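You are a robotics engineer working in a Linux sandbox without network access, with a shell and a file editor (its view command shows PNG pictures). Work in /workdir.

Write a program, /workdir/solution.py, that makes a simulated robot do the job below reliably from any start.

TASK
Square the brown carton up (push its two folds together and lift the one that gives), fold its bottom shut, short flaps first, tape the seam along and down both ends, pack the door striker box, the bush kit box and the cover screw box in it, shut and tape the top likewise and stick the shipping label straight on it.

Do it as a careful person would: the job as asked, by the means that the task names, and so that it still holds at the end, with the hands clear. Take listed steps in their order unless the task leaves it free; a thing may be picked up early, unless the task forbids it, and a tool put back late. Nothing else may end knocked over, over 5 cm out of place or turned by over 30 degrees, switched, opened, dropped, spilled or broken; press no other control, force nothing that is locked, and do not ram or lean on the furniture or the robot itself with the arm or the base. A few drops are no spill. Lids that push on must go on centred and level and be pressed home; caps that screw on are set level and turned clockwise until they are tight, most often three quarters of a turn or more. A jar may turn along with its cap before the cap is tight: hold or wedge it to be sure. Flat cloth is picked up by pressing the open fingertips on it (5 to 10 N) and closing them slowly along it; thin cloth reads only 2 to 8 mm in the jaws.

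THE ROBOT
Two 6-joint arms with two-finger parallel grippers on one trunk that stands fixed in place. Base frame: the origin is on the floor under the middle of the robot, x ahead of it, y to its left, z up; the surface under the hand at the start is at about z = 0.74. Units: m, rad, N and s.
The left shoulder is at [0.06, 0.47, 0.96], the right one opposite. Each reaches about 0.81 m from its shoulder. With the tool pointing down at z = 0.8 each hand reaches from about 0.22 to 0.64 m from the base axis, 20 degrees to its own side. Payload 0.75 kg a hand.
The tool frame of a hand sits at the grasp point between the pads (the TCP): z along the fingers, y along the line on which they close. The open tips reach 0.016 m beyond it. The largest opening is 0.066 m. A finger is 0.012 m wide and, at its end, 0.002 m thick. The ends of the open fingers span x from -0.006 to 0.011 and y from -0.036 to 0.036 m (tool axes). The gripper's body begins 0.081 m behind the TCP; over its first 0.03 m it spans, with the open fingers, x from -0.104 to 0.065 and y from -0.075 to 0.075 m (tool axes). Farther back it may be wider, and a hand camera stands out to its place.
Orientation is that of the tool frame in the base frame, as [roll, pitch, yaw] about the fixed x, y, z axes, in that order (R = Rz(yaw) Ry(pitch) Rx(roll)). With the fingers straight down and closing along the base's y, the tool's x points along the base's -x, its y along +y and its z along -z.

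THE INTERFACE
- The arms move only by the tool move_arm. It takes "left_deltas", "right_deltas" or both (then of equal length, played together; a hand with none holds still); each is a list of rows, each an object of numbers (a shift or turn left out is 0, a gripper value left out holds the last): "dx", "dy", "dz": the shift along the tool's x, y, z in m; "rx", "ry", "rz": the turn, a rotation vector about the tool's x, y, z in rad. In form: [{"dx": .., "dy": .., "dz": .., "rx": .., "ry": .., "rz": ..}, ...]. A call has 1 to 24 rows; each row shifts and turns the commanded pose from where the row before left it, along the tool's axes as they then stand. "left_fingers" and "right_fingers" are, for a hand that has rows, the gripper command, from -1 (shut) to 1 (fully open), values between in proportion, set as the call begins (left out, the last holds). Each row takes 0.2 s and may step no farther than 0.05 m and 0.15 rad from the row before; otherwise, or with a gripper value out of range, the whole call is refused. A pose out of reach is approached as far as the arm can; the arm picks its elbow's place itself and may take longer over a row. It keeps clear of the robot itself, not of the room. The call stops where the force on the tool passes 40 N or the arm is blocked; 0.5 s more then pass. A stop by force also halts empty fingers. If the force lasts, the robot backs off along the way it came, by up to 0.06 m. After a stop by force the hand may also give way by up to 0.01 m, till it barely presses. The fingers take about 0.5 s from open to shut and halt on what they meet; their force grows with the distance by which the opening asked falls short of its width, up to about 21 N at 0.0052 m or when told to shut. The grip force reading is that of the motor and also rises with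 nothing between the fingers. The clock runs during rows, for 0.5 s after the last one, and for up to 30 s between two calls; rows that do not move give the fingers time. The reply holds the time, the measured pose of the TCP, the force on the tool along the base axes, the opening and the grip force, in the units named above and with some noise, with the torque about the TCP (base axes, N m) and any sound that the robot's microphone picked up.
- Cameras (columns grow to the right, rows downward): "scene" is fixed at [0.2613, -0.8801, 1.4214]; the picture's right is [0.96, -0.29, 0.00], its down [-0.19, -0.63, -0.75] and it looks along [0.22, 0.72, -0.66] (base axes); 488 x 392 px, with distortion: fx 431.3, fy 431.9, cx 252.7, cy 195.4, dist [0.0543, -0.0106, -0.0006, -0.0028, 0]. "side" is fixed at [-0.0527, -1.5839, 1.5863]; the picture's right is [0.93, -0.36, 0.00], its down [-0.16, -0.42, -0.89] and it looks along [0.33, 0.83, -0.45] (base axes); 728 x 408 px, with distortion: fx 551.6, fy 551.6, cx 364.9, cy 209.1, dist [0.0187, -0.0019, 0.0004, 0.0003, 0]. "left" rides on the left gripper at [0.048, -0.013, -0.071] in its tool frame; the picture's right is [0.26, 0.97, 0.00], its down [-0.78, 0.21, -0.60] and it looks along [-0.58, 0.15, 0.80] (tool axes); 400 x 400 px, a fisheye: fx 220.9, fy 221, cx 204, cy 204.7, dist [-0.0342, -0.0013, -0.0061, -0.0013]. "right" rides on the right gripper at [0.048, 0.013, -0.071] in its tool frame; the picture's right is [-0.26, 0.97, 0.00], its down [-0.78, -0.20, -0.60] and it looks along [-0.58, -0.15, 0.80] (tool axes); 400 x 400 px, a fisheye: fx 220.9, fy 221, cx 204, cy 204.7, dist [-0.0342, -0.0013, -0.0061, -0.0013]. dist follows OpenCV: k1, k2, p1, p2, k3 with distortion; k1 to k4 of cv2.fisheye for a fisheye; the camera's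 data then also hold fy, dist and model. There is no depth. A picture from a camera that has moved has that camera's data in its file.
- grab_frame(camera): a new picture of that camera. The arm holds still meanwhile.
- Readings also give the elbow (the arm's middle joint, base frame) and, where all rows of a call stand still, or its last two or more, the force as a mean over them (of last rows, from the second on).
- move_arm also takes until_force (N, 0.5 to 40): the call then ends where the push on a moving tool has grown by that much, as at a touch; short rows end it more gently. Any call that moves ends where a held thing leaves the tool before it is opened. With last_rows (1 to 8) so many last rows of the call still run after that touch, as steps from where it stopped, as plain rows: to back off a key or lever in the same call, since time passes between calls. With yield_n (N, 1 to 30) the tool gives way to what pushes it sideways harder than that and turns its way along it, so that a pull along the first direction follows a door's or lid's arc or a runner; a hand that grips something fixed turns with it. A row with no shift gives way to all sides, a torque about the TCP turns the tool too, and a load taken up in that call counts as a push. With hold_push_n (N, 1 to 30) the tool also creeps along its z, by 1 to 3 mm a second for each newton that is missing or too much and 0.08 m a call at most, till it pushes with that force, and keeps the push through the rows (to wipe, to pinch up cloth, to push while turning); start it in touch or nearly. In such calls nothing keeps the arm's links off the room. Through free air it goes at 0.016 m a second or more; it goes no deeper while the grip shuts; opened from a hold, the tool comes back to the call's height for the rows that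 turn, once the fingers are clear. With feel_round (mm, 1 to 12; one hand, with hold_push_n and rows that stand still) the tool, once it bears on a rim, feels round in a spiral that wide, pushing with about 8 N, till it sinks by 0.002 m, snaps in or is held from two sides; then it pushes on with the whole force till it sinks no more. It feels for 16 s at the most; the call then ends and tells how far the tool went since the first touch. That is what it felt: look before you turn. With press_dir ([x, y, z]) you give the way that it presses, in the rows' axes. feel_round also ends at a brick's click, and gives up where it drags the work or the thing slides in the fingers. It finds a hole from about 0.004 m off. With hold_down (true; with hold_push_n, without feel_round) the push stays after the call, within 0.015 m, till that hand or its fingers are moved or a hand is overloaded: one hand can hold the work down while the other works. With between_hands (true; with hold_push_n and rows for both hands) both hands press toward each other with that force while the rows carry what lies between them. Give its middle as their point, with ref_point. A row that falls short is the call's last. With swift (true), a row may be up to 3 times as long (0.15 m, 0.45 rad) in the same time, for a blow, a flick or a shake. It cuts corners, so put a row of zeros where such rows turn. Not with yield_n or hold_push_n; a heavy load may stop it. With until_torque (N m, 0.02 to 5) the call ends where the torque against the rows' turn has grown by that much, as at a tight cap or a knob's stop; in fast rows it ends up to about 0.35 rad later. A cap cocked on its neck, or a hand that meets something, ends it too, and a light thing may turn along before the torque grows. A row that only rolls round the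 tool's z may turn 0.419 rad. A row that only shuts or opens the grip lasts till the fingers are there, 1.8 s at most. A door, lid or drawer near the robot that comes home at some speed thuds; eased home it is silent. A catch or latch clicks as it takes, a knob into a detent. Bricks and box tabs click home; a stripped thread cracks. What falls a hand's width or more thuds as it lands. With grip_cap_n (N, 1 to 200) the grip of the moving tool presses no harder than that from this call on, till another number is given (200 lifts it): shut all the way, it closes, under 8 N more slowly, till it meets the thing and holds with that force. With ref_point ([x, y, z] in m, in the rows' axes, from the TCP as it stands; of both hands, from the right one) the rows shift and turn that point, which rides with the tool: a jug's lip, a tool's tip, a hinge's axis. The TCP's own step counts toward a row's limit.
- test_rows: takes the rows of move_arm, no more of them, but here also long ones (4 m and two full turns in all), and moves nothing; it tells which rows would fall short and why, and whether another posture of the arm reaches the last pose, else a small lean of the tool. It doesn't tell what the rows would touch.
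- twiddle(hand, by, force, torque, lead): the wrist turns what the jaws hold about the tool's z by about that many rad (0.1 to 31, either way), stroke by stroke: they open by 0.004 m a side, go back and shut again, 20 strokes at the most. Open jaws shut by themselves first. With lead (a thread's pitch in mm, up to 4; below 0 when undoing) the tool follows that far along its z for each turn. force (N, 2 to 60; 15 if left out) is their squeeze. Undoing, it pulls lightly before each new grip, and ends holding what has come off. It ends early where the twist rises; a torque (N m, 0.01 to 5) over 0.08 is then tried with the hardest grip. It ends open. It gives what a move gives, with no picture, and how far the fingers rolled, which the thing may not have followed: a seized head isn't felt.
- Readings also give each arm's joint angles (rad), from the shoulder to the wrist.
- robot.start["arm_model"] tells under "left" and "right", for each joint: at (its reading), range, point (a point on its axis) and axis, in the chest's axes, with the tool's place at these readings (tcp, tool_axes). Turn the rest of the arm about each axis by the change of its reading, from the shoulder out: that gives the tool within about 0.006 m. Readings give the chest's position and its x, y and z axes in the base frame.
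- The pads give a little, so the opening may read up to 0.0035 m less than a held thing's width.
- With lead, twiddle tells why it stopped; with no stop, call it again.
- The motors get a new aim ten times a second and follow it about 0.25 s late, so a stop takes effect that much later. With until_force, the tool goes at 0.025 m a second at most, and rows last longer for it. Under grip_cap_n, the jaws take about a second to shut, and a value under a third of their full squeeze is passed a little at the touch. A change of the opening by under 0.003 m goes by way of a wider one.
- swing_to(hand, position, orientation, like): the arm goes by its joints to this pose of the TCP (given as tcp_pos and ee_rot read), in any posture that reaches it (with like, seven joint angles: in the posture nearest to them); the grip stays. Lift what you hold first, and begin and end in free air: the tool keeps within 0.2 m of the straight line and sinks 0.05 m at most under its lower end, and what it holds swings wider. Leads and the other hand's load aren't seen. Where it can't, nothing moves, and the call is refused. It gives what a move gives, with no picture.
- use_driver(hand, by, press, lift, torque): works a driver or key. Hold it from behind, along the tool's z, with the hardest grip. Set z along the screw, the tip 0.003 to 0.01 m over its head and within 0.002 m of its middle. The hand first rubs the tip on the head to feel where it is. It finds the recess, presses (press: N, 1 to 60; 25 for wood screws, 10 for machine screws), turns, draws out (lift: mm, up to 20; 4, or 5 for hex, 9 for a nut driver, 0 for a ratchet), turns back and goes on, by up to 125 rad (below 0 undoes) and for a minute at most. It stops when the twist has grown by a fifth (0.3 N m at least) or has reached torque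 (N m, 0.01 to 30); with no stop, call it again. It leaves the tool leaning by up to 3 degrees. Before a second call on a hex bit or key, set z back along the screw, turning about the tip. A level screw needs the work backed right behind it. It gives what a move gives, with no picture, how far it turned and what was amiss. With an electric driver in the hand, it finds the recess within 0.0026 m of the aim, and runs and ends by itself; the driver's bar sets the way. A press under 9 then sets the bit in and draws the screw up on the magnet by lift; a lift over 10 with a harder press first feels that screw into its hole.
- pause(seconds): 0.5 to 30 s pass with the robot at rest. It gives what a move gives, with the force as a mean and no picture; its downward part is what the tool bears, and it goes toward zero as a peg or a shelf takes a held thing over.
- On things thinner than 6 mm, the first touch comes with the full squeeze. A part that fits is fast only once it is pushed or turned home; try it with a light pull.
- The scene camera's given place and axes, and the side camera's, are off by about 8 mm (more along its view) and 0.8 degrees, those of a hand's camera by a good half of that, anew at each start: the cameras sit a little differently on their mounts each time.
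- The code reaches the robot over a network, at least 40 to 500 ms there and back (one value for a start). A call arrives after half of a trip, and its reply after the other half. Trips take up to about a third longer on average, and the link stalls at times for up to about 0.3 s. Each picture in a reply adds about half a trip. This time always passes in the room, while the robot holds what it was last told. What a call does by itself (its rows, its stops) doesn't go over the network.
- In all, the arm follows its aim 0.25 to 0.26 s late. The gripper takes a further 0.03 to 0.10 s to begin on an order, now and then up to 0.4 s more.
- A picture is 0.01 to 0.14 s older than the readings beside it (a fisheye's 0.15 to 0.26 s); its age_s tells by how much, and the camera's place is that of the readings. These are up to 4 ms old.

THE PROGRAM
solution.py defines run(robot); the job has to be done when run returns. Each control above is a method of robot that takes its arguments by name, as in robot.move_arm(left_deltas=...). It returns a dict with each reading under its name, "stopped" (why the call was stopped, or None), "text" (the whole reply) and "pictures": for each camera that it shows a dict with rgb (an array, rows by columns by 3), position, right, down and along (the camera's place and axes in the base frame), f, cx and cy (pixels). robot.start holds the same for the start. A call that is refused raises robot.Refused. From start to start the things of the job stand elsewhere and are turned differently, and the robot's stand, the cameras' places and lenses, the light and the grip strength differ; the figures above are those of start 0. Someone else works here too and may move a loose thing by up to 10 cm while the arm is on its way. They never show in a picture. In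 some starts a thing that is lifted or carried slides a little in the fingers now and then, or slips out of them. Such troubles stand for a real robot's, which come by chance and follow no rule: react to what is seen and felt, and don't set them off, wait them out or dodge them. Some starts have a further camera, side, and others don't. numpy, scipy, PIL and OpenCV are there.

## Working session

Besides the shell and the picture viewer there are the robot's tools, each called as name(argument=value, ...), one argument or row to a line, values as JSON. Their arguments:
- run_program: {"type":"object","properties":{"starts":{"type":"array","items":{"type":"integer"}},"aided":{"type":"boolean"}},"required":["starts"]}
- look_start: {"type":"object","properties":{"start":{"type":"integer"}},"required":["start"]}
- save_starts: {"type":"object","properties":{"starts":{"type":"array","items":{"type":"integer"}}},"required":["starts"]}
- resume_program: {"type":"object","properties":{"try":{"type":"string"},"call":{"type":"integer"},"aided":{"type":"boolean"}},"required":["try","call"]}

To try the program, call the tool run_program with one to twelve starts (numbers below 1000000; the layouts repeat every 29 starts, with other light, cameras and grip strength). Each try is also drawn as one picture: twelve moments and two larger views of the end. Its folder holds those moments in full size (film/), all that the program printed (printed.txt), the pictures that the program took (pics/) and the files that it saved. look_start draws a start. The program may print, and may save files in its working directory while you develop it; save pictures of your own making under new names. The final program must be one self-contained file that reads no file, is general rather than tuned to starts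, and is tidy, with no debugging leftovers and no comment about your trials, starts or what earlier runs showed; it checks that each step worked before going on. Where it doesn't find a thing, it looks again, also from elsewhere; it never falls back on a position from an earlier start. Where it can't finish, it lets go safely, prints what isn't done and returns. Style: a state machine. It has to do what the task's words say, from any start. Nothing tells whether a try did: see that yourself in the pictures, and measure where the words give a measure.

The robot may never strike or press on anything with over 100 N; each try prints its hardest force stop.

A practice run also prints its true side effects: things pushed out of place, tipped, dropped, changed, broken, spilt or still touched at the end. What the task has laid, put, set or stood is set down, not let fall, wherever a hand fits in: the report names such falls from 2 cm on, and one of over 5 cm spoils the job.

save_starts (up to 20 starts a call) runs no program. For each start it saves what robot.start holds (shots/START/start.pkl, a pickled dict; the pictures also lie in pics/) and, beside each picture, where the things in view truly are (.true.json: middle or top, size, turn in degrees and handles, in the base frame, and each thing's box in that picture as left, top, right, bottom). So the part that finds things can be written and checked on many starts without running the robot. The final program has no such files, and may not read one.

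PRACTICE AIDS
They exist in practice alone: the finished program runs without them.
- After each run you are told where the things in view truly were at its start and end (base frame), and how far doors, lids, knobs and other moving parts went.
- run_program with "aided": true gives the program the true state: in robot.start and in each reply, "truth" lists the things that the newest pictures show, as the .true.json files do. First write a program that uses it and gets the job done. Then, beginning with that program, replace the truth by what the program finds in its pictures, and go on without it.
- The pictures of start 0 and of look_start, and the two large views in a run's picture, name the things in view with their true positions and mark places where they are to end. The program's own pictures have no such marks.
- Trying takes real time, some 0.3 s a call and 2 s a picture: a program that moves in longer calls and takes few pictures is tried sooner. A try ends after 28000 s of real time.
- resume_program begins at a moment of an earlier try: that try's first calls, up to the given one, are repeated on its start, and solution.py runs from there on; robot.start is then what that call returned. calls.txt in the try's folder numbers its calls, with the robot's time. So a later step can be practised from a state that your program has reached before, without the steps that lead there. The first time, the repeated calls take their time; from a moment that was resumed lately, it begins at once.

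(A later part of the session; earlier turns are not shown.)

```bash
cd /workdir && cat mk.py sum.sh out.sh ed.py && ls runs | tail -30
```

```text
#!/usr/bin/env python3
# mk.py [from=RUN:K] [stop=state,..] [v=state,..] [at=state] [fails=N] [hook=file] | final
import sys,glob,shutil,re
cfg=dict(a.split('=') for a in sys.argv[1:] if '=' in a)
F=sorted(glob.glob('/workdir/src/[a-z]_*.py')); S=[open(f).read() for f in F]; src=''.join(S)
if 'final' not in sys.argv:
    l0=''.join(S[:-1]).count('\n')
    src+=f'\nCFG={cfg!r}; LINE0={l0}; LINE1={src.count(chr(10))}'+open('/workdir/src/wrap.py').read().replace('HOOK',open('/workdir/'+cfg['hook']).read() if 'hook' in cfg else '')
else: src=re.sub(r'.*# DEV\n','',src)
compile(src,'solution.py','exec'); open('/workdir/solution.py','w').write(src)
if 'from' in cfg:
    r,k=cfg['from'].split(':'); d,=glob.glob(f'/workdir/runs/{r.replace("_","_start")}'+('' if '_' in r else '_*'))
    shutil.copy(f'{d}/ck{int(k):02d}.pkl','/workdir/resume.pkl'); print(d.split('/')[-1],[l for l in open(d+'/out.txt') if l.startswith(f'[{k}]')])
print('built',src.count('\n'),'lines')
#!/bin/bash
# sum.sh RUN : one block per start: troubles, last state, end
for d in runs/$1_*; do echo "== ${d#runs/} $(grep '^\[' $d/out.txt | grep -v trouble | tail -1) $(grep ^END $d/out.txt)"; grep -E '^[a-zA-Z_]+: |^   at |stopped|thud|REFUSED' $d/out.txt | cut -c1-${2:-170} | head -${3:-8}; done
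#!/bin/bash
# out.sh [width] [run number] [grep]
n=${2:-$(ls /workdir/runs | tail -1 | cut -d_ -f1)}; for d in /workdir/runs/${n/_/_start}*; do echo "== ${d##*/}"; grep -E "${3:-.}" $d/out.txt | cut -c1-${1:-200}; done
def sub(f,*pairs):
    import glob
    p=glob.glob('/workdir/src/'+f+'_*.py')[0] if len(f)==1 else '/workdir/'+f; s=open(p).read()
    for a,b in zip(pairs[::2],pairs[1::2]):
        if s.count(a)!=1: raise SystemExit(f'{f}: {s.count(a)} matches for {a[:70]!r}')
        s=s.replace(a,b)
    open(p,'w').write(s)
def fn(f,name,text):
    """replace a function/method by name"""
    import glob,re
    p=glob.glob('/workdir/src/'+f+'_*.py')[0]; L=open(p).read().split('\n')
    idx=[i for i,l in enumerate(L) if re.match(r'(    )?def '+name+r'\(',l)]
    if len(idx)!=1: raise SystemExit(f'{name}: {len(idx)} defs')
    i=idx[0]; ind=len(L[i])-len(L[i].lstrip()); k=i+1
    while k<len(L) and (not L[k].strip() or len(L[k])-len(L[k].lstrip())>ind): k+=1
    while not L[k-1].strip(): k-=1
    new=text.strip('\n').split('\n') if text.strip() else []
    if not new: k+=1 if ind else 2
    open(p,'w').write('\n'.join(L[:i]+new+L[k:]))
061_start13
062_start13
063_start13
064_start13
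065_start13
066_start13
066_start18
066_start6
067_start18
068_start18
069_start18
070_start18
071_start18
072_start18
073_start18
074_start18
075_start18
076_start18
077_start13
077_start29
077_start30
077_start33
077_start34
077_start36
077_start38
077_start45
077_start49
077_start51
077_start54
077_start56
```

```bash
cd /workdir && cat src/a_kin.py src/b_move.py
```

```text
"""Squares, tapes, packs, shuts and labels a carton with two arms. `Job`, at the end, is the state machine."""
from collections import Counter
from contextlib import contextmanager
from itertools import chain, product

import cv2
import numpy as np
from scipy.optimize import least_squares
from scipy.spatial.transform import Rotation

LEFT, RIGHT = HANDS = ('left', 'right')
X, Y, Z = np.eye(3)
DEG = np.pi / 180
BENCH = 0.74


class Trouble(Exception):
    """A step did not come out as it has to."""


# ---------------------------------------------------------------- geometry

def vec(*v):
    return np.array(v, float)


def first(items):
    return items[0]


def norm(v):
    return float(np.linalg.norm(v))


def unit(v):
    return np.asarray(v, float) / norm(v)


def wrap(a, period=2 * np.pi):
    return (a + period / 2) % period - period / 2


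def rot(v):
    return Rotation.from_rotvec(v).as_matrix()


def rotvec(R):
    return Rotation.from_matrix(R).as_rotvec()


def rx(a):
    c, s = np.cos(a), np.sin(a)
    return np.array([[1, 0, 0], [0, c, -s], [0, s, c]])


def ry(a):
    c, s = np.cos(a), np.sin(a)
    return np.array([[c, 0, s], [0, 1, 0], [-s, 0, c]])


def rz(a):
    c, s = np.cos(a), np.sin(a)
    return np.array([[c, -s, 0], [s, c, 0], [0, 0, 1]])


def axes(z, x=None, y=None):
    """The rotation with this z whose x (or y) is nearest to the one given."""
    z = unit(z)
    y = unit(np.cross(z, x if y is None else np.cross(y, z)))
    return np.stack([np.cross(y, z), y, z], 1)


def aim(heading, dip, roll=0):
    """Tool axes from degrees; at roll 0 the jaws close level and the hand camera is underneath."""
    return rz(heading * DEG) @ ry((90 + dip) * DEG) @ rz(roll * DEG)


class Pose:
    """A frame. `a @ b` chains two of them, `a(points)` maps points out of it."""

    def __init__(self, p=(0, 0, 0), R=None, push=(0, 0, 0)):
        self.p = np.array(p, float)
        self.R = np.eye(3) if R is None else R
        self.push = np.array(push, float)

    def pushing(self, force):
        """The same pose, for a tool that is to bear on something with this force."""
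        return Pose(self.p, self.R, force)

    def __matmul__(self, other):
        return Pose(self.p + self.R @ other.p, self.R @ other.R)

    def __call__(self, *points):
        return np.asarray(points[0] if len(points) == 1 else points, float) @ self.R.T + self.p

    def __add__(self, shift):
        return Pose(self.p + shift, self.R, self.push)

    def __sub__(self, shift):
        return self + -shift

    @property
    def inv(self):
        return Pose(-self.R.T @ self.p, self.R.T)

    @property
    def yaw(self):
        return float(np.arctan2(self.R[1, 0], self.R[0, 0]))

    def toward(self, other, share):
        turn = rotvec(self.R.T @ other.R)
        return Pose(self.p + (other.p - self.p) * share, self.R @ rot(turn * share),
                    self.push + (other.push - self.push) * share)

    def apart(self, other):
        return norm(self.p - other.p), norm(rotvec(self.R.T @ other.R))


def put(point, where, R):
    """The frame with axes R that has its own `point` at `where`."""
    return Pose(np.asarray(where, float) - R @ np.asarray(point, float), R)


def on_bench(x, y, yaw):
    return Pose((x, y, BENCH), rz(yaw))


# ---------------------------------------------------------------- arms

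UPPER_ARM, ELBOW_SET, FOREARM, HAND = 0.30585, 0.19596, 0.3, 0.1998
TIP, OPEN = vec(0, 0, 0.016), 0.066
JOINT_MIN = vec(-3.0, -1.77, 0.42, -3.0, -1.78, -3.0)
JOINT_MAX = vec(3.0, 1.17, 3.05, 3.0, 2.15, 3.0)
GIVE = vec(10, 2.4, 2.4, 9, 8, 9) * 1e-3            # rad that a joint yields per N m
STICTION = vec(3.7, 11, 7.5, 3, 2, 4.5) * 1e-3      # rad that a moving joint trails by
LENS = {LEFT: Pose((0.048, -0.0128, -0.0705), rot([-0.5438, -0.4187, 1.2638])),
        RIGHT: Pose((0.048, 0.0128, -0.0705), rot([-0.4482, -0.5825, 1.7582]))}


class Arm:
    """Kinematics of one arm. `errors` holds 6 joint zeros, the shift (3) and lean (2) of its
    foot and the shift (3) and lean (2) of its camera; with them, poses are true ones."""

    def __init__(self, side):
        self.side = side
        self.sign = 1.0 if side == RIGHT else -1.0
        self.shoulder = vec(0.06, -0.47 * self.sign, 0.96)
        self.stride = np.full(6, 0.3)
        self.set_errors(np.zeros(16))

    def set_errors(self, e):
        self.errors = e.copy()
        self.zeros = e[:6].copy()
        self.foot = put(self.shoulder, self.shoulder + e[6:9], rx(e[9]) @ ry(e[10]))
        self.lens = Pose(LENS[self.side].p + e[11:14], rx(e[14]) @ ry(e[15]) @ LENS[self.side].R)

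    def chain(self, q):
        """Elbow, wrist, the six joint axes and the tool, as the motors reckon them."""
        base = rz(self.sign * q[0])
        elbow = self.shoulder + base @ ry(q[1] + ELBOW_SET)[:, 2] * UPPER_ARM
        fore = base @ ry(q[1] + q[2]) @ rz(self.sign * q[3])
        wrist = elbow + fore[:, 2] * FOREARM
        R = fore @ ry(q[4]) @ rz(self.sign * q[5])
        s = self.sign
        joints = np.array([s * Z, base[:, 1], base[:, 1], s * fore[:, 2], fore[:, 1], s * R[:, 2]])
        return elbow, wrist, joints, Pose(wrist + R[:, 2] * HAND, R)

    def read_pose(self, q):
        return self.chain(q)[3]

    def true_pose(self, q):
        return self.foot @ self.read_pose(q + self.zeros)

    def jacobian(self, q, point=(0, 0, 0)):
        elbow, wrist, joints, tool = self.chain(q)
        pivots = np.array([self.shoulder, self.shoulder, elbow, wrist, wrist, wrist])
        return np.vstack([np.cross(joints, tool(point) - pivots).T, joints.T])

    def postures(self, pose):
        """Both wrist postures for a pose as the motors reckon it."""
        d = pose.p - pose.R[:, 2] * HAND - self.shoulder
        c = (d @ d - UPPER_ARM ** 2 - FOREARM ** 2) / (2 * UPPER_ARM * FOREARM)
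        if abs(c) > 1:
            return []
        bend, heading = np.arccos(c), np.arctan2(d[1], d[0])
        lean = np.arctan2(np.hypot(d[0], d[1]), d[2]) - np.arctan2(FOREARM * np.sin(bend), UPPER_ARM + FOREARM * c)
        M, s = (rz(heading) @ ry(lean + bend)).T @ pose.R, self.sign
        return [vec(s * heading, lean - ELBOW_SET, bend + ELBOW_SET, s * np.arctan2(k * M[1, 2], k * M[0, 2]),
                    k * np.arccos(np.clip(M[2, 2], -1, 1)), s * np.arctan2(k * M[2, 1], -k * M[2, 0]))
                for k in (1, -1)]

    def solutions(self, pose):
        """Joint readings that give a true pose, clear of the joints' ends and of full stretch."""
        found = [q - self.zeros for q in self.postures(self.foot.inv @ pose)]
        return [q for q in found if (q > JOINT_MIN).all() and (q < JOINT_MAX).all()]

    def stretch(self, pose):
        """The share of the arm's length that a pose takes."""
        return norm(pose(-Z * HAND) - self.foot(self.shoulder)) / (UPPER_ARM + FOREARM)

    def heading(self, point):
        """The direction from the shoulder to a point, in degrees."""
        return np.arctan2(*(point - self.shoulder)[1::-1]) / DEG

    def solve(self, pose, near=vec(0, 0, 1.5, 0, 1.5, 0)):
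        return min(self.solutions(pose), key=lambda q: np.abs(q - near).sum(), default=None)

    def follow(self, pose, last, point):
        """The joints one step on from `last`. Where they cannot give the whole pose, the tool's `point`
        keeps its place and the tool leans."""
        q = self.solve(pose, last)
        if q is not None and (np.abs(q - last) < self.stride).all():
            return q
        if self.stretch(pose) > 1.06:
            return None

        def miss(q):
            at = self.true_pose(q)
            return np.r_[(at(point) - pose(point)) * 100, rotvec(at.R.T @ pose.R), (q - last) * 0.1]

        last = np.clip(last, JOINT_MIN + 1e-6, JOINT_MAX - 1e-6)
        bounds = np.maximum(JOINT_MIN, last - self.stride), np.minimum(JOINT_MAX, last + self.stride)
        fit = least_squares(miss, last, bounds=bounds, max_nfev=30)
        return fit.x if norm(fit.fun[:3]) < 0.2 and norm(fit.fun[3:6]) < 0.3 else None

    def rehearse(self, start, poses, point=TIP):
        """The joints along a path that is begun in the posture `start` and how far the tool leans, or None."""
        track, lean = [start], 0.0
        for a, b in zip(poses, poses[1:]):
            far, turn = a.apart(b)
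            count = int(max(far / 0.025, turn / 0.12)) + 1
            for k in range(count):
                pose = a.toward(b, (k + 1) / count)
                track.append(self.follow(pose, track[-1], point))
                if track[-1] is None:
                    return None
                lean = max(lean, self.true_pose(track[-1]).apart(pose)[1])
        return np.array(track), lean

    def sag(self, q, load):
        """How far the joints yield to the arm's weight and to a load (kg, its middle in tool axes)."""
        torque = -9.8 * (0.9 * self.jacobian(q, (0, 0, -0.11))[2] + load[0] * self.jacobian(q, load[1])[2])
        forearm = 1.33 * np.sin(q[1] + q[2])
        return GIVE * (torque + vec(0, forearm + 3.97 * np.sin(q[1] + ELBOW_SET), forearm, 0, 0, 0))


class Hand(Arm):
    """An arm in use: what it reads, where it is meant to be and what it was last told."""

    def __init__(self, side, reply):
        super().__init__(side)
        self.carry()
        self.trim = np.zeros(6)
        self.trail = np.zeros(6)
        self.push = np.zeros(3)
        self.read(reply)
        self.goal, self.told = self.q.copy(), self.reading

    def carry(self, held=np.zeros((0, 4)), load=(0.0, (0, 0, 0)), bears_at=TIP):
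        """Sets what the hand holds: its shape, its load and the point with which it touches the work."""
        self.held, self.load, self.bears_at = held, load, bears_at

    def read(self, reply):
        s = self.side
        self.reading = Pose(reply[s + '_tcp_pos'], Rotation.from_euler('xyz', reply[s + '_ee_rot']).as_matrix())
        q = np.delete(np.array(reply[s + '_joint angles'], float), 2)
        J = self.jacobian(q)[:3]
        self.q = q + J.T @ np.linalg.solve(J @ J.T + 0.01 * np.eye(3), self.reading.p - self.read_pose(q).p)
        self.gap = reply[s + '_finger_gap']
        self.force = np.array(reply[s + '_contact_force'], float)

    @property
    def at(self):
        return self.true_pose(self.q)

    @property
    def aim(self):
        return self.true_pose(self.goal).pushing(self.push)

    @property
    def busy(self):
        return len(self.held) > 0 or self.push.any()

    def command(self, q, push=np.zeros(3)):
        """The pose to ask for so that the joints, moving on from their last goal, come to rest at q."""
        self.trail = np.clip(self.trail + (q - self.goal) / 0.002, -1, 1)
        self.goal, self.push = q, push
        bearing = GIVE * (push @ self.jacobian(q, self.bears_at)[:3])
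        return self.read_pose(q - self.sag(q, self.load) + bearing + STICTION * self.trail + self.trim)


class Body:
    """Moves the two hands along paths of true poses."""

    def __init__(self, robot):
        self.robot = robot
        self.reply, self.heard = robot.start, ''
        self.hands = {side: Hand(side, robot.start) for side in HANDS}
        self.left, self.right = self.hands[LEFT], self.hands[RIGHT]

    def take(self, reply, moved):
        self.reply = reply
        self.heard += reply['text'].partition('heard:')[2].partition('\n')[0]
        for hand in self.hands.values():
            hand.read(reply)
        if reply['stopped']:
            for hand in moved:
                hand.goal, hand.trim, hand.trail = hand.q.copy(), np.zeros(6), np.zeros(6)
                hand.told = hand.command(hand.goal)

    def play(self, tracks, grips=None, **options):
        """Runs joint tracks ({hand: [(q, push), ...]}, of one length); False if the robot stopped on the way."""
        poses = {hand: [hand.told] + [hand.command(*step) for step in track] for hand, track in tracks.items()}
        rows = {hand: [] for hand in tracks}
        for i in range(1, len(next(iter(poses.values())))):
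            parts = max(int(max(d / 0.049, a / 0.148)) + 1 for d, a in (p[i - 1].apart(p[i]) for p in poses.values()))
            for hand, p in poses.items():
                for k in range(parts):
                    step = p[i - 1].toward(p[i], k / parts).inv @ p[i - 1].toward(p[i], (k + 1) / parts)
                    values = map(float, [*step.p, *rotvec(step.R)])
                    rows[hand].append(dict(zip(('dx', 'dy', 'dz', 'rx', 'ry', 'rz'), values)))
        for hand, gap in (grips or {}).items():
            options[hand.side + '_fingers'] = float(np.clip(gap / 0.033 - 1, -1, 1))
        for hand, p in poses.items():
            hand.told = p[-1]
        for i in range(0, len(next(iter(rows.values()))), 24):
            deltas = {hand.side + '_deltas': r[i:i + 24] for hand, r in rows.items()}
            self.take(self.robot.move_arm(**deltas, **options), tracks)
            if self.reply['stopped']:
                return False
        return True

    def tracks(self, paths, speed):
        """Joint tracks that follow straight lines through the given poses."""
        paths = {hand: [hand.aim] + (p if isinstance(p, list) else [p]) for hand, p in paths.items()}
        tracks = {hand: [(hand.goal, hand.push)] for hand in paths}
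        for i in range(1, len(next(iter(paths.values())))):
            spans = [p[i - 1].apart(p[i]) for p in paths.values()]
            count = max(int(max(d / (0.2 * speed), a / min(0.14, 1.6 * speed)) - 1e-6) + 1 for d, a in spans)
            for hand, p in paths.items():
                for k in range(count):
                    pose = p[i - 1].toward(p[i], (k + 1) / count)
                    q = hand.follow(pose, tracks[hand][-1][0], hand.bears_at)
                    if q is None:
                        raise Trouble(f'the {hand.side} hand cannot follow its path at {pose.p.round(3)}')
                    tracks[hand].append((q, pose.push))
        return {hand: track[1:] for hand, track in tracks.items()}

    def move(self, paths, speed=0.12, grips=None, **options):
        return self.play(self.tracks(paths, speed), grips, **options)

    def go(self, paths, speed=0.12, grips=None):
        """A move that must not be stopped."""
        if not self.move(paths, speed, grips):
            raise Trouble(f"a move was stopped: {self.reply['stopped']}")

    def grip(self, grips, rows=1, **options):
        return self.play({hand: [(hand.goal, hand.push)] * rows for hand in grips}, grips, **options)

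    def wait(self, seconds):
        self.take(self.robot.pause(seconds=seconds), [])

    def settle(self, *hands):
        """Takes out what is left of the servo error of hands that touch nothing."""
        for _ in range(2):
            off = [hand for hand in hands if hand.at.apart(hand.aim)[0] > 0.0015]
            if not off:
                break
            for hand in off:
                hand.trim += np.clip(hand.goal - hand.q, -0.02, 0.02)
            self.play({hand: [(hand.goal, hand.push)] for hand in off})
```

```bash
cd /workdir && cat src/c_cam.py src/d_room.py src/e_shapes.py
```

```text
# ---------------------------------------------------------------- cameras

class View:
    """A picture, with its lens and the place it was taken from."""

    def __init__(self, picture, hand=None, robot_shape=np.zeros((0, 4))):
        self.rgb = np.ascontiguousarray(picture['rgb'])
        self.f = vec(picture['f'], picture.get('fy', picture['f']))
        self.c = vec(picture['cx'], picture['cy'])
        self.k = np.array(picture.get('dist', np.zeros(5)), float)
        self.fisheye = picture.get('model') == 'fisheye'
        self.hand, self.q, self.gap = hand, hand and hand.q.copy(), hand and hand.gap
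        self.pose = Pose(picture['position'], axes(picture['along'], x=picture['right']))
        self.place()
        self.cover = balls(self.pose.inv, robot_shape)
        self.cover = self.cover[np.linalg.norm(self.cover[:, :3], axis=1) > self.cover[:, 3] + 0.005]

    def place(self):
        if self.hand:
            self.pose = self.hand.true_pose(self.q) @ self.hand.lens

    def stretch(self, angle):
        t, k = np.minimum(angle, 1.35) ** 2, self.k
        return 1 + t * (k[0] + t * (k[1] + t * (k[2] + t * k[3])))

    def distort(self, xy):
        k, x, y = self.k, xy[..., 0], xy[..., 1]
        r = np.minimum(x * x + y * y, 2)
        g = 1 + r * (k[0] + r * (k[1] + r * k[4]))
        return np.stack([x * g + 2 * k[2] * x * y + k[3] * (r + 2 * x * x),
                         y * g + k[2] * (r + 2 * y * y) + 2 * k[3] * x * y], -1)

    def project(self, points):
        p = self.pose.inv(points)
        if self.fisheye:
            r = np.hypot(p[..., 0], p[..., 1]) + 1e-12
            angle = np.arctan2(r, p[..., 2])
            return p[..., :2] * (angle * self.stretch(angle) / r)[..., None] * self.f + self.c
        return self.distort(p[..., :2] / np.maximum(p[..., 2:], 1e-3)) * self.f + self.c

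    def rays(self, pixels):
        seen = (np.asarray(pixels, float) - self.c) / self.f
        if self.fisheye:
            angle = r = np.linalg.norm(seen, axis=-1, keepdims=True) + 1e-12
            for _ in range(10):
                angle = r / self.stretch(angle)
            d = np.concatenate([seen * np.sin(angle) / r, np.cos(angle)], -1)
        else:
            xy = seen
            for _ in range(6):
                xy = xy + seen - self.distort(xy)
            d = np.concatenate([xy, np.ones_like(xy[..., :1])], -1)
        return d / np.linalg.norm(d, axis=-1, keepdims=True) @ self.pose.R.T

    def on_level(self, pixels, z):
        d = self.rays(pixels)
        return self.pose.p + d * (z - self.pose.p[2]) / d[..., 2:]

    def sample(self, image, points):
        uv = self.project(points).astype(np.float32)
        return cv2.remap(image, uv[..., 0], uv[..., 1], cv2.INTER_LINEAR)

    def shows(self, points):
        """Which of the points are in the picture, with no part of the robot before them."""
        pixels, p = self.project(points), self.pose.inv(points)
        inside = (pixels > 5).all(1) & (pixels < vec(*self.rgb.shape[1::-1]) - 6).all(1)
        depth = np.linalg.norm(p, axis=1, keepdims=True)
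        nearest = np.clip(p / depth @ self.cover[:, :3].T, 0, depth)[..., None] * (p / depth)[:, None]
        free = np.linalg.norm(nearest - self.cover[:, :3], axis=2) > self.cover[:, 3] * 1.1
        return inside & (p[:, 2] > 0.45 * depth[:, 0]) & free.all(1)


# ---------------------------------------------------------------- keeping clear

PALM = np.array([(-0.002, y, -0.084, 0.022) for y in (-0.056, -0.028, 0, 0.028, 0.056)] + [
    (-0.013, 0, -0.113, 0.03), (-0.095, 0, -0.114, 0.032), (0.05, 0, -0.079, 0.024), (0, 0, -0.15, 0.036)])
FINGER = np.array([(0.0025, 0.002, 0.008, 0.008), (0.003, 0.008, -0.015, 0.014), (0.003, 0.016, -0.045, 0.024)])


def balls(frame, shape):
    """A shape, given as rows of (x, y, z, radius), moved into a frame."""
    return np.c_[frame(shape[:, :3]), shape[:, 3]]


def rod(a, b, radius, count):
    return np.c_[np.linspace(a, b, count), np.full(count, radius)]


def arm_shape(arm, q, gap=OPEN, held=np.zeros((0, 4))):
    elbow, wrist, _, tool = arm.chain(q + arm.zeros)
    finger = FINGER + (0, gap / 2, 0, 0)
    hand = balls(tool, np.vstack([PALM, finger, finger * (1, -1, 1, 1), held]))
    return balls(arm.foot, np.vstack([rod(arm.shoulder, elbow, 0.05, 7), rod(elbow, wrist, 0.042, 8), hand]))


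def between(a, b):
    """The clear distance between two shapes."""
    return float((np.linalg.norm(a[:, None, :3] - b[:, :3], axis=2) - a[:, None, 3] - b[:, 3]).min())


class Block:
    """An upright box: its frame lies in the middle of its underside."""

    def __init__(self, frame, size):
        self.frame, self.half = frame, np.array(size) / 2
        self.inward = (frame + Z * self.half[2]).inv

    def distance(self, shape):
        out = np.abs(self.inward(shape[:, :3])) - self.half
        return float((np.linalg.norm(np.maximum(out, 0), axis=1) + np.minimum(out.max(1), 0) - shape[:, 3]).min())

    def footprint(self):
        xs, ys = np.meshgrid(*(np.linspace(-h, h, int(h / 0.01) + 2) for h in self.half[:2]))
        return balls(self.frame, np.c_[xs.ravel(), ys.ravel(), np.tile((0.015, 0), (xs.size, 1))])


class Room(dict):
    """What is in the way: lists of blocks, by name."""

    def distance(self, shape, but=()):
        return min((b.distance(shape) for name, blocks in self.items() if name not in but for b in blocks), default=1.0)

    def space(self, block, but=()):
        """How far a block that stands on the bench is from the things round it."""
        return self.distance(block.footprint(), ('bench', *but))


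FURNITURE = {'bench': [Block(Pose((0.62, 0, 0)), (0.8, 3, BENCH))],
             'walls': [Block(Pose((-0.3, 0, 0)), (0.24, 3, 2)), Block(Pose((1.1, 0, 0)), (0.24, 3, 2))],
             'stand': [Block(Pose((-0.02, 0, 0.76)), (0.43, 1.24, 0.072))]
             + [Block(Pose((0.04, y, 0.83)), (0.2, 0.16, 0.15)) for y in (-0.47, 0.47)]}
UPPER, FORE, PAST_ELBOW, PAST_WRIST, TO_PALM = slice(0, 7), slice(7, 13), slice(7, None), slice(15, None), slice(7, 24)


class Mover(Body):
    """A body that finds its way past the things in the room and past itself."""

    def __init__(self, robot):
        super().__init__(robot)
        self.room, self.margin = Room(FURNITURE), 0.04
        self.dice = np.random.default_rng(0)
        self.rest = {hand: vec(-0.5, -0.65, 2.0, 0, 1.5, 0) for hand in self.hands.values()}

    def other(self, hand):
        return self.left if hand is self.right else self.right

    def shape(self, hand, q=None, gap=None):
        return arm_shape(hand, hand.goal if q is None else q, hand.gap if gap is None else gap, hand.held)

    def clearance(self, hand, q, others=None, touching=(), gap=None):
        """How far an arm is from the room, itself and the shape `others`; its fingers may touch some things."""
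        shape = self.shape(hand, q, gap)
        gaps = [self.room.distance(shape[PAST_ELBOW], touching), between(shape[PAST_WRIST], shape[UPPER]) + 0.02,
                between(shape[PAST_WRIST], shape[FORE]) + 0.045]
        gaps += [block.distance(shape[TO_PALM]) + 0.015 for name in touching for block in self.room.get(name, [])]
        return min(gaps + ([] if others is None else [between(shape, others)]))

    def entry(self, hand, poses, touching=(), gap=None, least=0.003):
        """The best posture in which to begin a path, and its cost: infinite if the path cannot be followed."""
        best = None, np.inf
        for start in hand.solutions(poses[0]) if max(map(hand.stretch, poses)) < 1.02 else []:
            track, lean = hand.rehearse(start, poses, hand.bears_at) or (None, 0)
            if track is not None:
                room = min(self.clearance(hand, q, None, touching, gap) for q in [*track[::2], track[-1]])
                cost = 0.1 * np.abs(start - hand.goal).sum() + 0.2 * np.abs(np.diff(track, axis=0)).sum() + 30 * lean \
                    + 200 * max(0, 0.015 - room) + 3 * max(0, 0.3 - np.abs(track[:, 4]).min())
                if room > least and cost < best[1]:
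                    best = start, cost
        return best

    def route(self, hand, goal, others):
        """Postures that lead to the goal through free air, or None."""
        ends = [(q, self.clearance(hand, q, others) - 0.002) for q in (hand.goal, goal)]

        def free(q):
            need = min(self.margin, *(room + 0.02 * np.abs(q - end)[:5].max() for end, room in ends))
            return self.clearance(hand, q, others) > need

        for attempt in range(400 if ends[1][1] > -0.02 and between(self.shape(hand, goal), others) > 0.005 else 0):
            wild = min(attempt / 60, 1)
            shares = np.sort(self.dice.uniform(-0.3, 1.3, min(attempt, 1 + attempt % 2))).clip(0, 1)
            vias = [hand.goal + (goal - hand.goal) * s - np.eye(6)[1] * self.dice.uniform(0.1, 0.3 + wild)
                    + self.dice.normal(size=6) * vec(0.5, 0, 0.4, 0.5, 0.5, 0.5) * wild for s in shares]
            way = [hand.goal, *(np.clip(q, JOINT_MIN + 0.1, JOINT_MAX - 0.1) for q in vias), goal]
            if all(map(free, way[1:-1])) and all(map(free, self.dice.permutation(self.steps(hand, way, 0.5)))):
                return way
        return None

    def steps(self, hand, way, pace=1.0):
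        """A way by the joints, cut into steps of a row each."""
        found = []
        for a, b in zip(way, way[1:]):
            poses = [hand.read_pose(q) for q in np.linspace(a, b, 7)]
            need = max(max(d / 0.045, turn / 0.14) for d, turn in (p.apart(o) for p, o in zip(poses, poses[1:])))
            found += list(np.linspace(a, b, int(max(6 * need, np.abs(b - a).max() / 0.2) / pace) + 2)[1:])
        return found

    def swing(self, hand, q, splits=2):
        hand.trim = np.zeros(6)
        before = hand.goal, hand.trail
        pose = hand.command(q)
        try:
            reply = self.robot.swing_to(hand=hand.side, position=pose.p.tolist(), like=np.insert(q, 2, 0).tolist(),
                                        orientation=Rotation.from_matrix(pose.R).as_euler('xyz').tolist())
        except self.robot.Refused:
            hand.goal, hand.trail = before
            if splits:
                return self.swing(hand, (hand.goal + q) / 2, splits - 1) and self.swing(hand, q, splits - 1)
            return self.play({hand: [(step,) for step in self.steps(hand, [hand.goal, q], 0.5)]})
        hand.told = pose
        self.take(reply, [hand])
        return not reply['stopped']

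    def run_way(self, hand, way):
        bends = np.array(way)[:, 4]
        if (bends > 0.3).all() or (bends < -0.3).all():
            hand.trim = np.zeros(6)
            went = self.play({hand: [(step,) for step in self.steps(hand, way, 0.6 if len(hand.held) else 1)]})
        else:
            went = all(self.swing(hand, q) for q in way[1:])
        if not went or np.abs(hand.q - way[-1]).max() > 0.25:
            hand.goal = hand.q.copy()
            raise Trouble(f'the {hand.side} arm was stopped on its way')

    def travel(self, goals):
        """Brings hands to postures through free air; a hand that is in the way goes to rest."""
        goals, rested = dict(goals), False
        while goals:
            for hand in list(goals):
                way = self.route(hand, goals[hand], self.shape(self.other(hand)))
                if way:
                    if np.abs(goals.pop(hand) - hand.goal).max() > 1e-3:
                        self.run_way(hand, way)
                    break
            else:
                other = self.other(hand)
                way = None if rested or other.busy else self.route(other, self.rest[other], self.shape(hand))
                if not way:
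                    raise Trouble(f'the {hand.side} arm finds no free way')
                self.run_way(other, way)
                rested = True

    def entries(self, paths, touching=()):
        goals = {hand: self.entry(hand, poses, touching, least=-0.02)[0] for hand, poses in paths.items()}
        if any(q is None for q in goals.values()):
            raise Trouble('the work is out of reach')
        return goals

    def enter(self, paths, touching=(), gaps=None):
        """Brings hands to where their paths begin, in postures from which they can follow them."""
        if gaps:
            self.grip(gaps)
        self.travel(self.entries(paths, touching))


# ---------------------------------------------------------------- what the things look like

HALF_LONG, HALF_WIDE, CARD, FLAP = 0.11, 0.075, 0.0034, 0.075
LONG_HINGE, SHORT_HINGE = 0.051, 0.0475
FLAT = 2 * DEG
UPRIGHT, BOTTOM_UP = LONG_HINGE + CARD / 2, LONG_HINGE + FLAP       # how high the carton's middle stands
FLAT_CARTON, CARTON, GUN = 'flat carton', 'carton', 'tape gun'
BOXES = {'door striker box': ('blue', vec(0.11, 0.052, 0.042)), 'bush kit box': ('red', vec(0.07, 0.048, 0.036)),
         'cover screw box': ('green', vec(0.06, 0.04, 0.03))}
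LABEL, LABEL_END, FEEDER, FEEDER_SET = vec(0.1, 0.064, 0), vec(-0.037, 0, 0), vec(0.118, 0.12, 0.075), 0.033
HUB, ROLLER, GUN_HEIGHT = vec(0.036, 0.009, 0), vec(0.141, -0.051, 0.001), 0.029


def sheet(middle, a, b):
    return np.asarray(middle, float) + np.array([a + b, b - a, -a - b, a - b])


def disc(middle, radius):
    return np.array([middle + rz(a) @ X * radius for a in np.arange(24) * 15 * DEG])


def cuboid(frame, size):
    """The faces of a box; its frame lies in the middle of its underside."""
    half = np.diag(size) / 2
    return [frame(sheet(half[2] + s * half[i], half[i - 1], half[i - 2])) for i in range(3) for s in (1, -1)]


def carton_faces(frame, opening, upper=(0, 0, 0, 0), lower=(0, 0, 0, 0)):
    """Both sides of each panel. The frame is in the middle, y along the long walls and z through the flaps;
    these are listed in the order +x, +y, -x, -y."""
    along, across = Y * HALF_LONG, vec(np.sin(opening), np.cos(opening), 0) * HALF_WIDE
    faces = []
    for i, (middle, half) in enumerate([(across, along), (along, -across), (-across, -along), (-along, across)]):
        run, hinge = unit(half), SHORT_HINGE if i % 2 else LONG_HINGE
        out = vec(run[1], -run[0], 0)
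        faces += [sheet(middle + out * t, half, Z * hinge) for t in (0, CARD)]
        for up, a in ((Z, upper[i]), (-Z, lower[i])):
            reach, side = (up * np.cos(a) - out * np.sin(a)) * FLAP / 2, (out * np.cos(a) + up * np.sin(a)) * CARD / 2
            centre = middle + out * CARD / 2 + up * hinge + reach
            faces += [sheet(centre + s * side, half - run * 0.003, reach) for s in (1, -1)]
    return list(frame(np.array(faces)))


def lying_frame(place, opening):
    """The frame of a carton that lies on its front wall, whose middle is at `place`."""
    middle = vec(np.cos(opening), 0, np.sin(opening)) * HALF_WIDE + Z * CARD
    return place @ Pose(middle, axes(Y, x=Z))


def flat_faces(place, opening=FLAT):
    return carton_faces(lying_frame(place, opening), opening)


def label_faces(place):
    return [place(sheet(Z * FEEDER[2], X * LABEL[0] / 2, Y * LABEL[1] / 2))]


def drooping_label_faces(label, droop):
    xs = np.linspace(-0.5, 0.5, 5) * LABEL[0]
    edge = np.c_[xs, np.full(5, LABEL[1] / 2), -droop * (xs / LABEL[0] + 0.5) ** 2]
    return [label(np.array([a, b, b * (1, -1, 1), a * (1, -1, 1)])) for a, b in zip(edge, edge[1:])]


def leaflet_faces(place):
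    return [place(sheet((0.075, 0, 0.132), vec(0.075, 0, 0.132), Y * 0.21))]


def gun_faces(gun):
    """The red parts of the tape gun: its hub and its handle."""
    return [gun(disc(HUB + Z * 0.025, 0.037))] + cuboid(gun @ Pose((-0.0885, -0.018, -0.015)), (0.125, 0.02, 0.03))


def lying_gun_faces(place):
    return gun_faces(place + Z * GUN_HEIGHT)


def bulk(name, place, height=0.18):
    """The room that a thing takes up."""
    parts = {FLAT_CARTON: [(HALF_WIDE, 0, (0.37, 0.252, 0.012))], CARTON: [(0, 0, (0.157, 0.227, height))],
             GUN: [(-0.09, -0.018, (0.125, 0.024, 0.046)), (0.028, 0.009, (0.12, 0.1, 0.058)), (0.11, -0.035, (0.09, 0.06, 0.058))],
             'label': [(FEEDER_SET, 0, FEEDER), (-0.035, 0, (0.03, LABEL[1], FEEDER[2]))],
             'leaflet': [(0.095 + 0.018 * k, 0, (0.19 - 0.036 * k, 0.42, 0.067 * (k + 1))) for k in range(4)]}
    return [Block(place @ Pose((x, y, 0)), size) for x, y, size in parts[name]]
```

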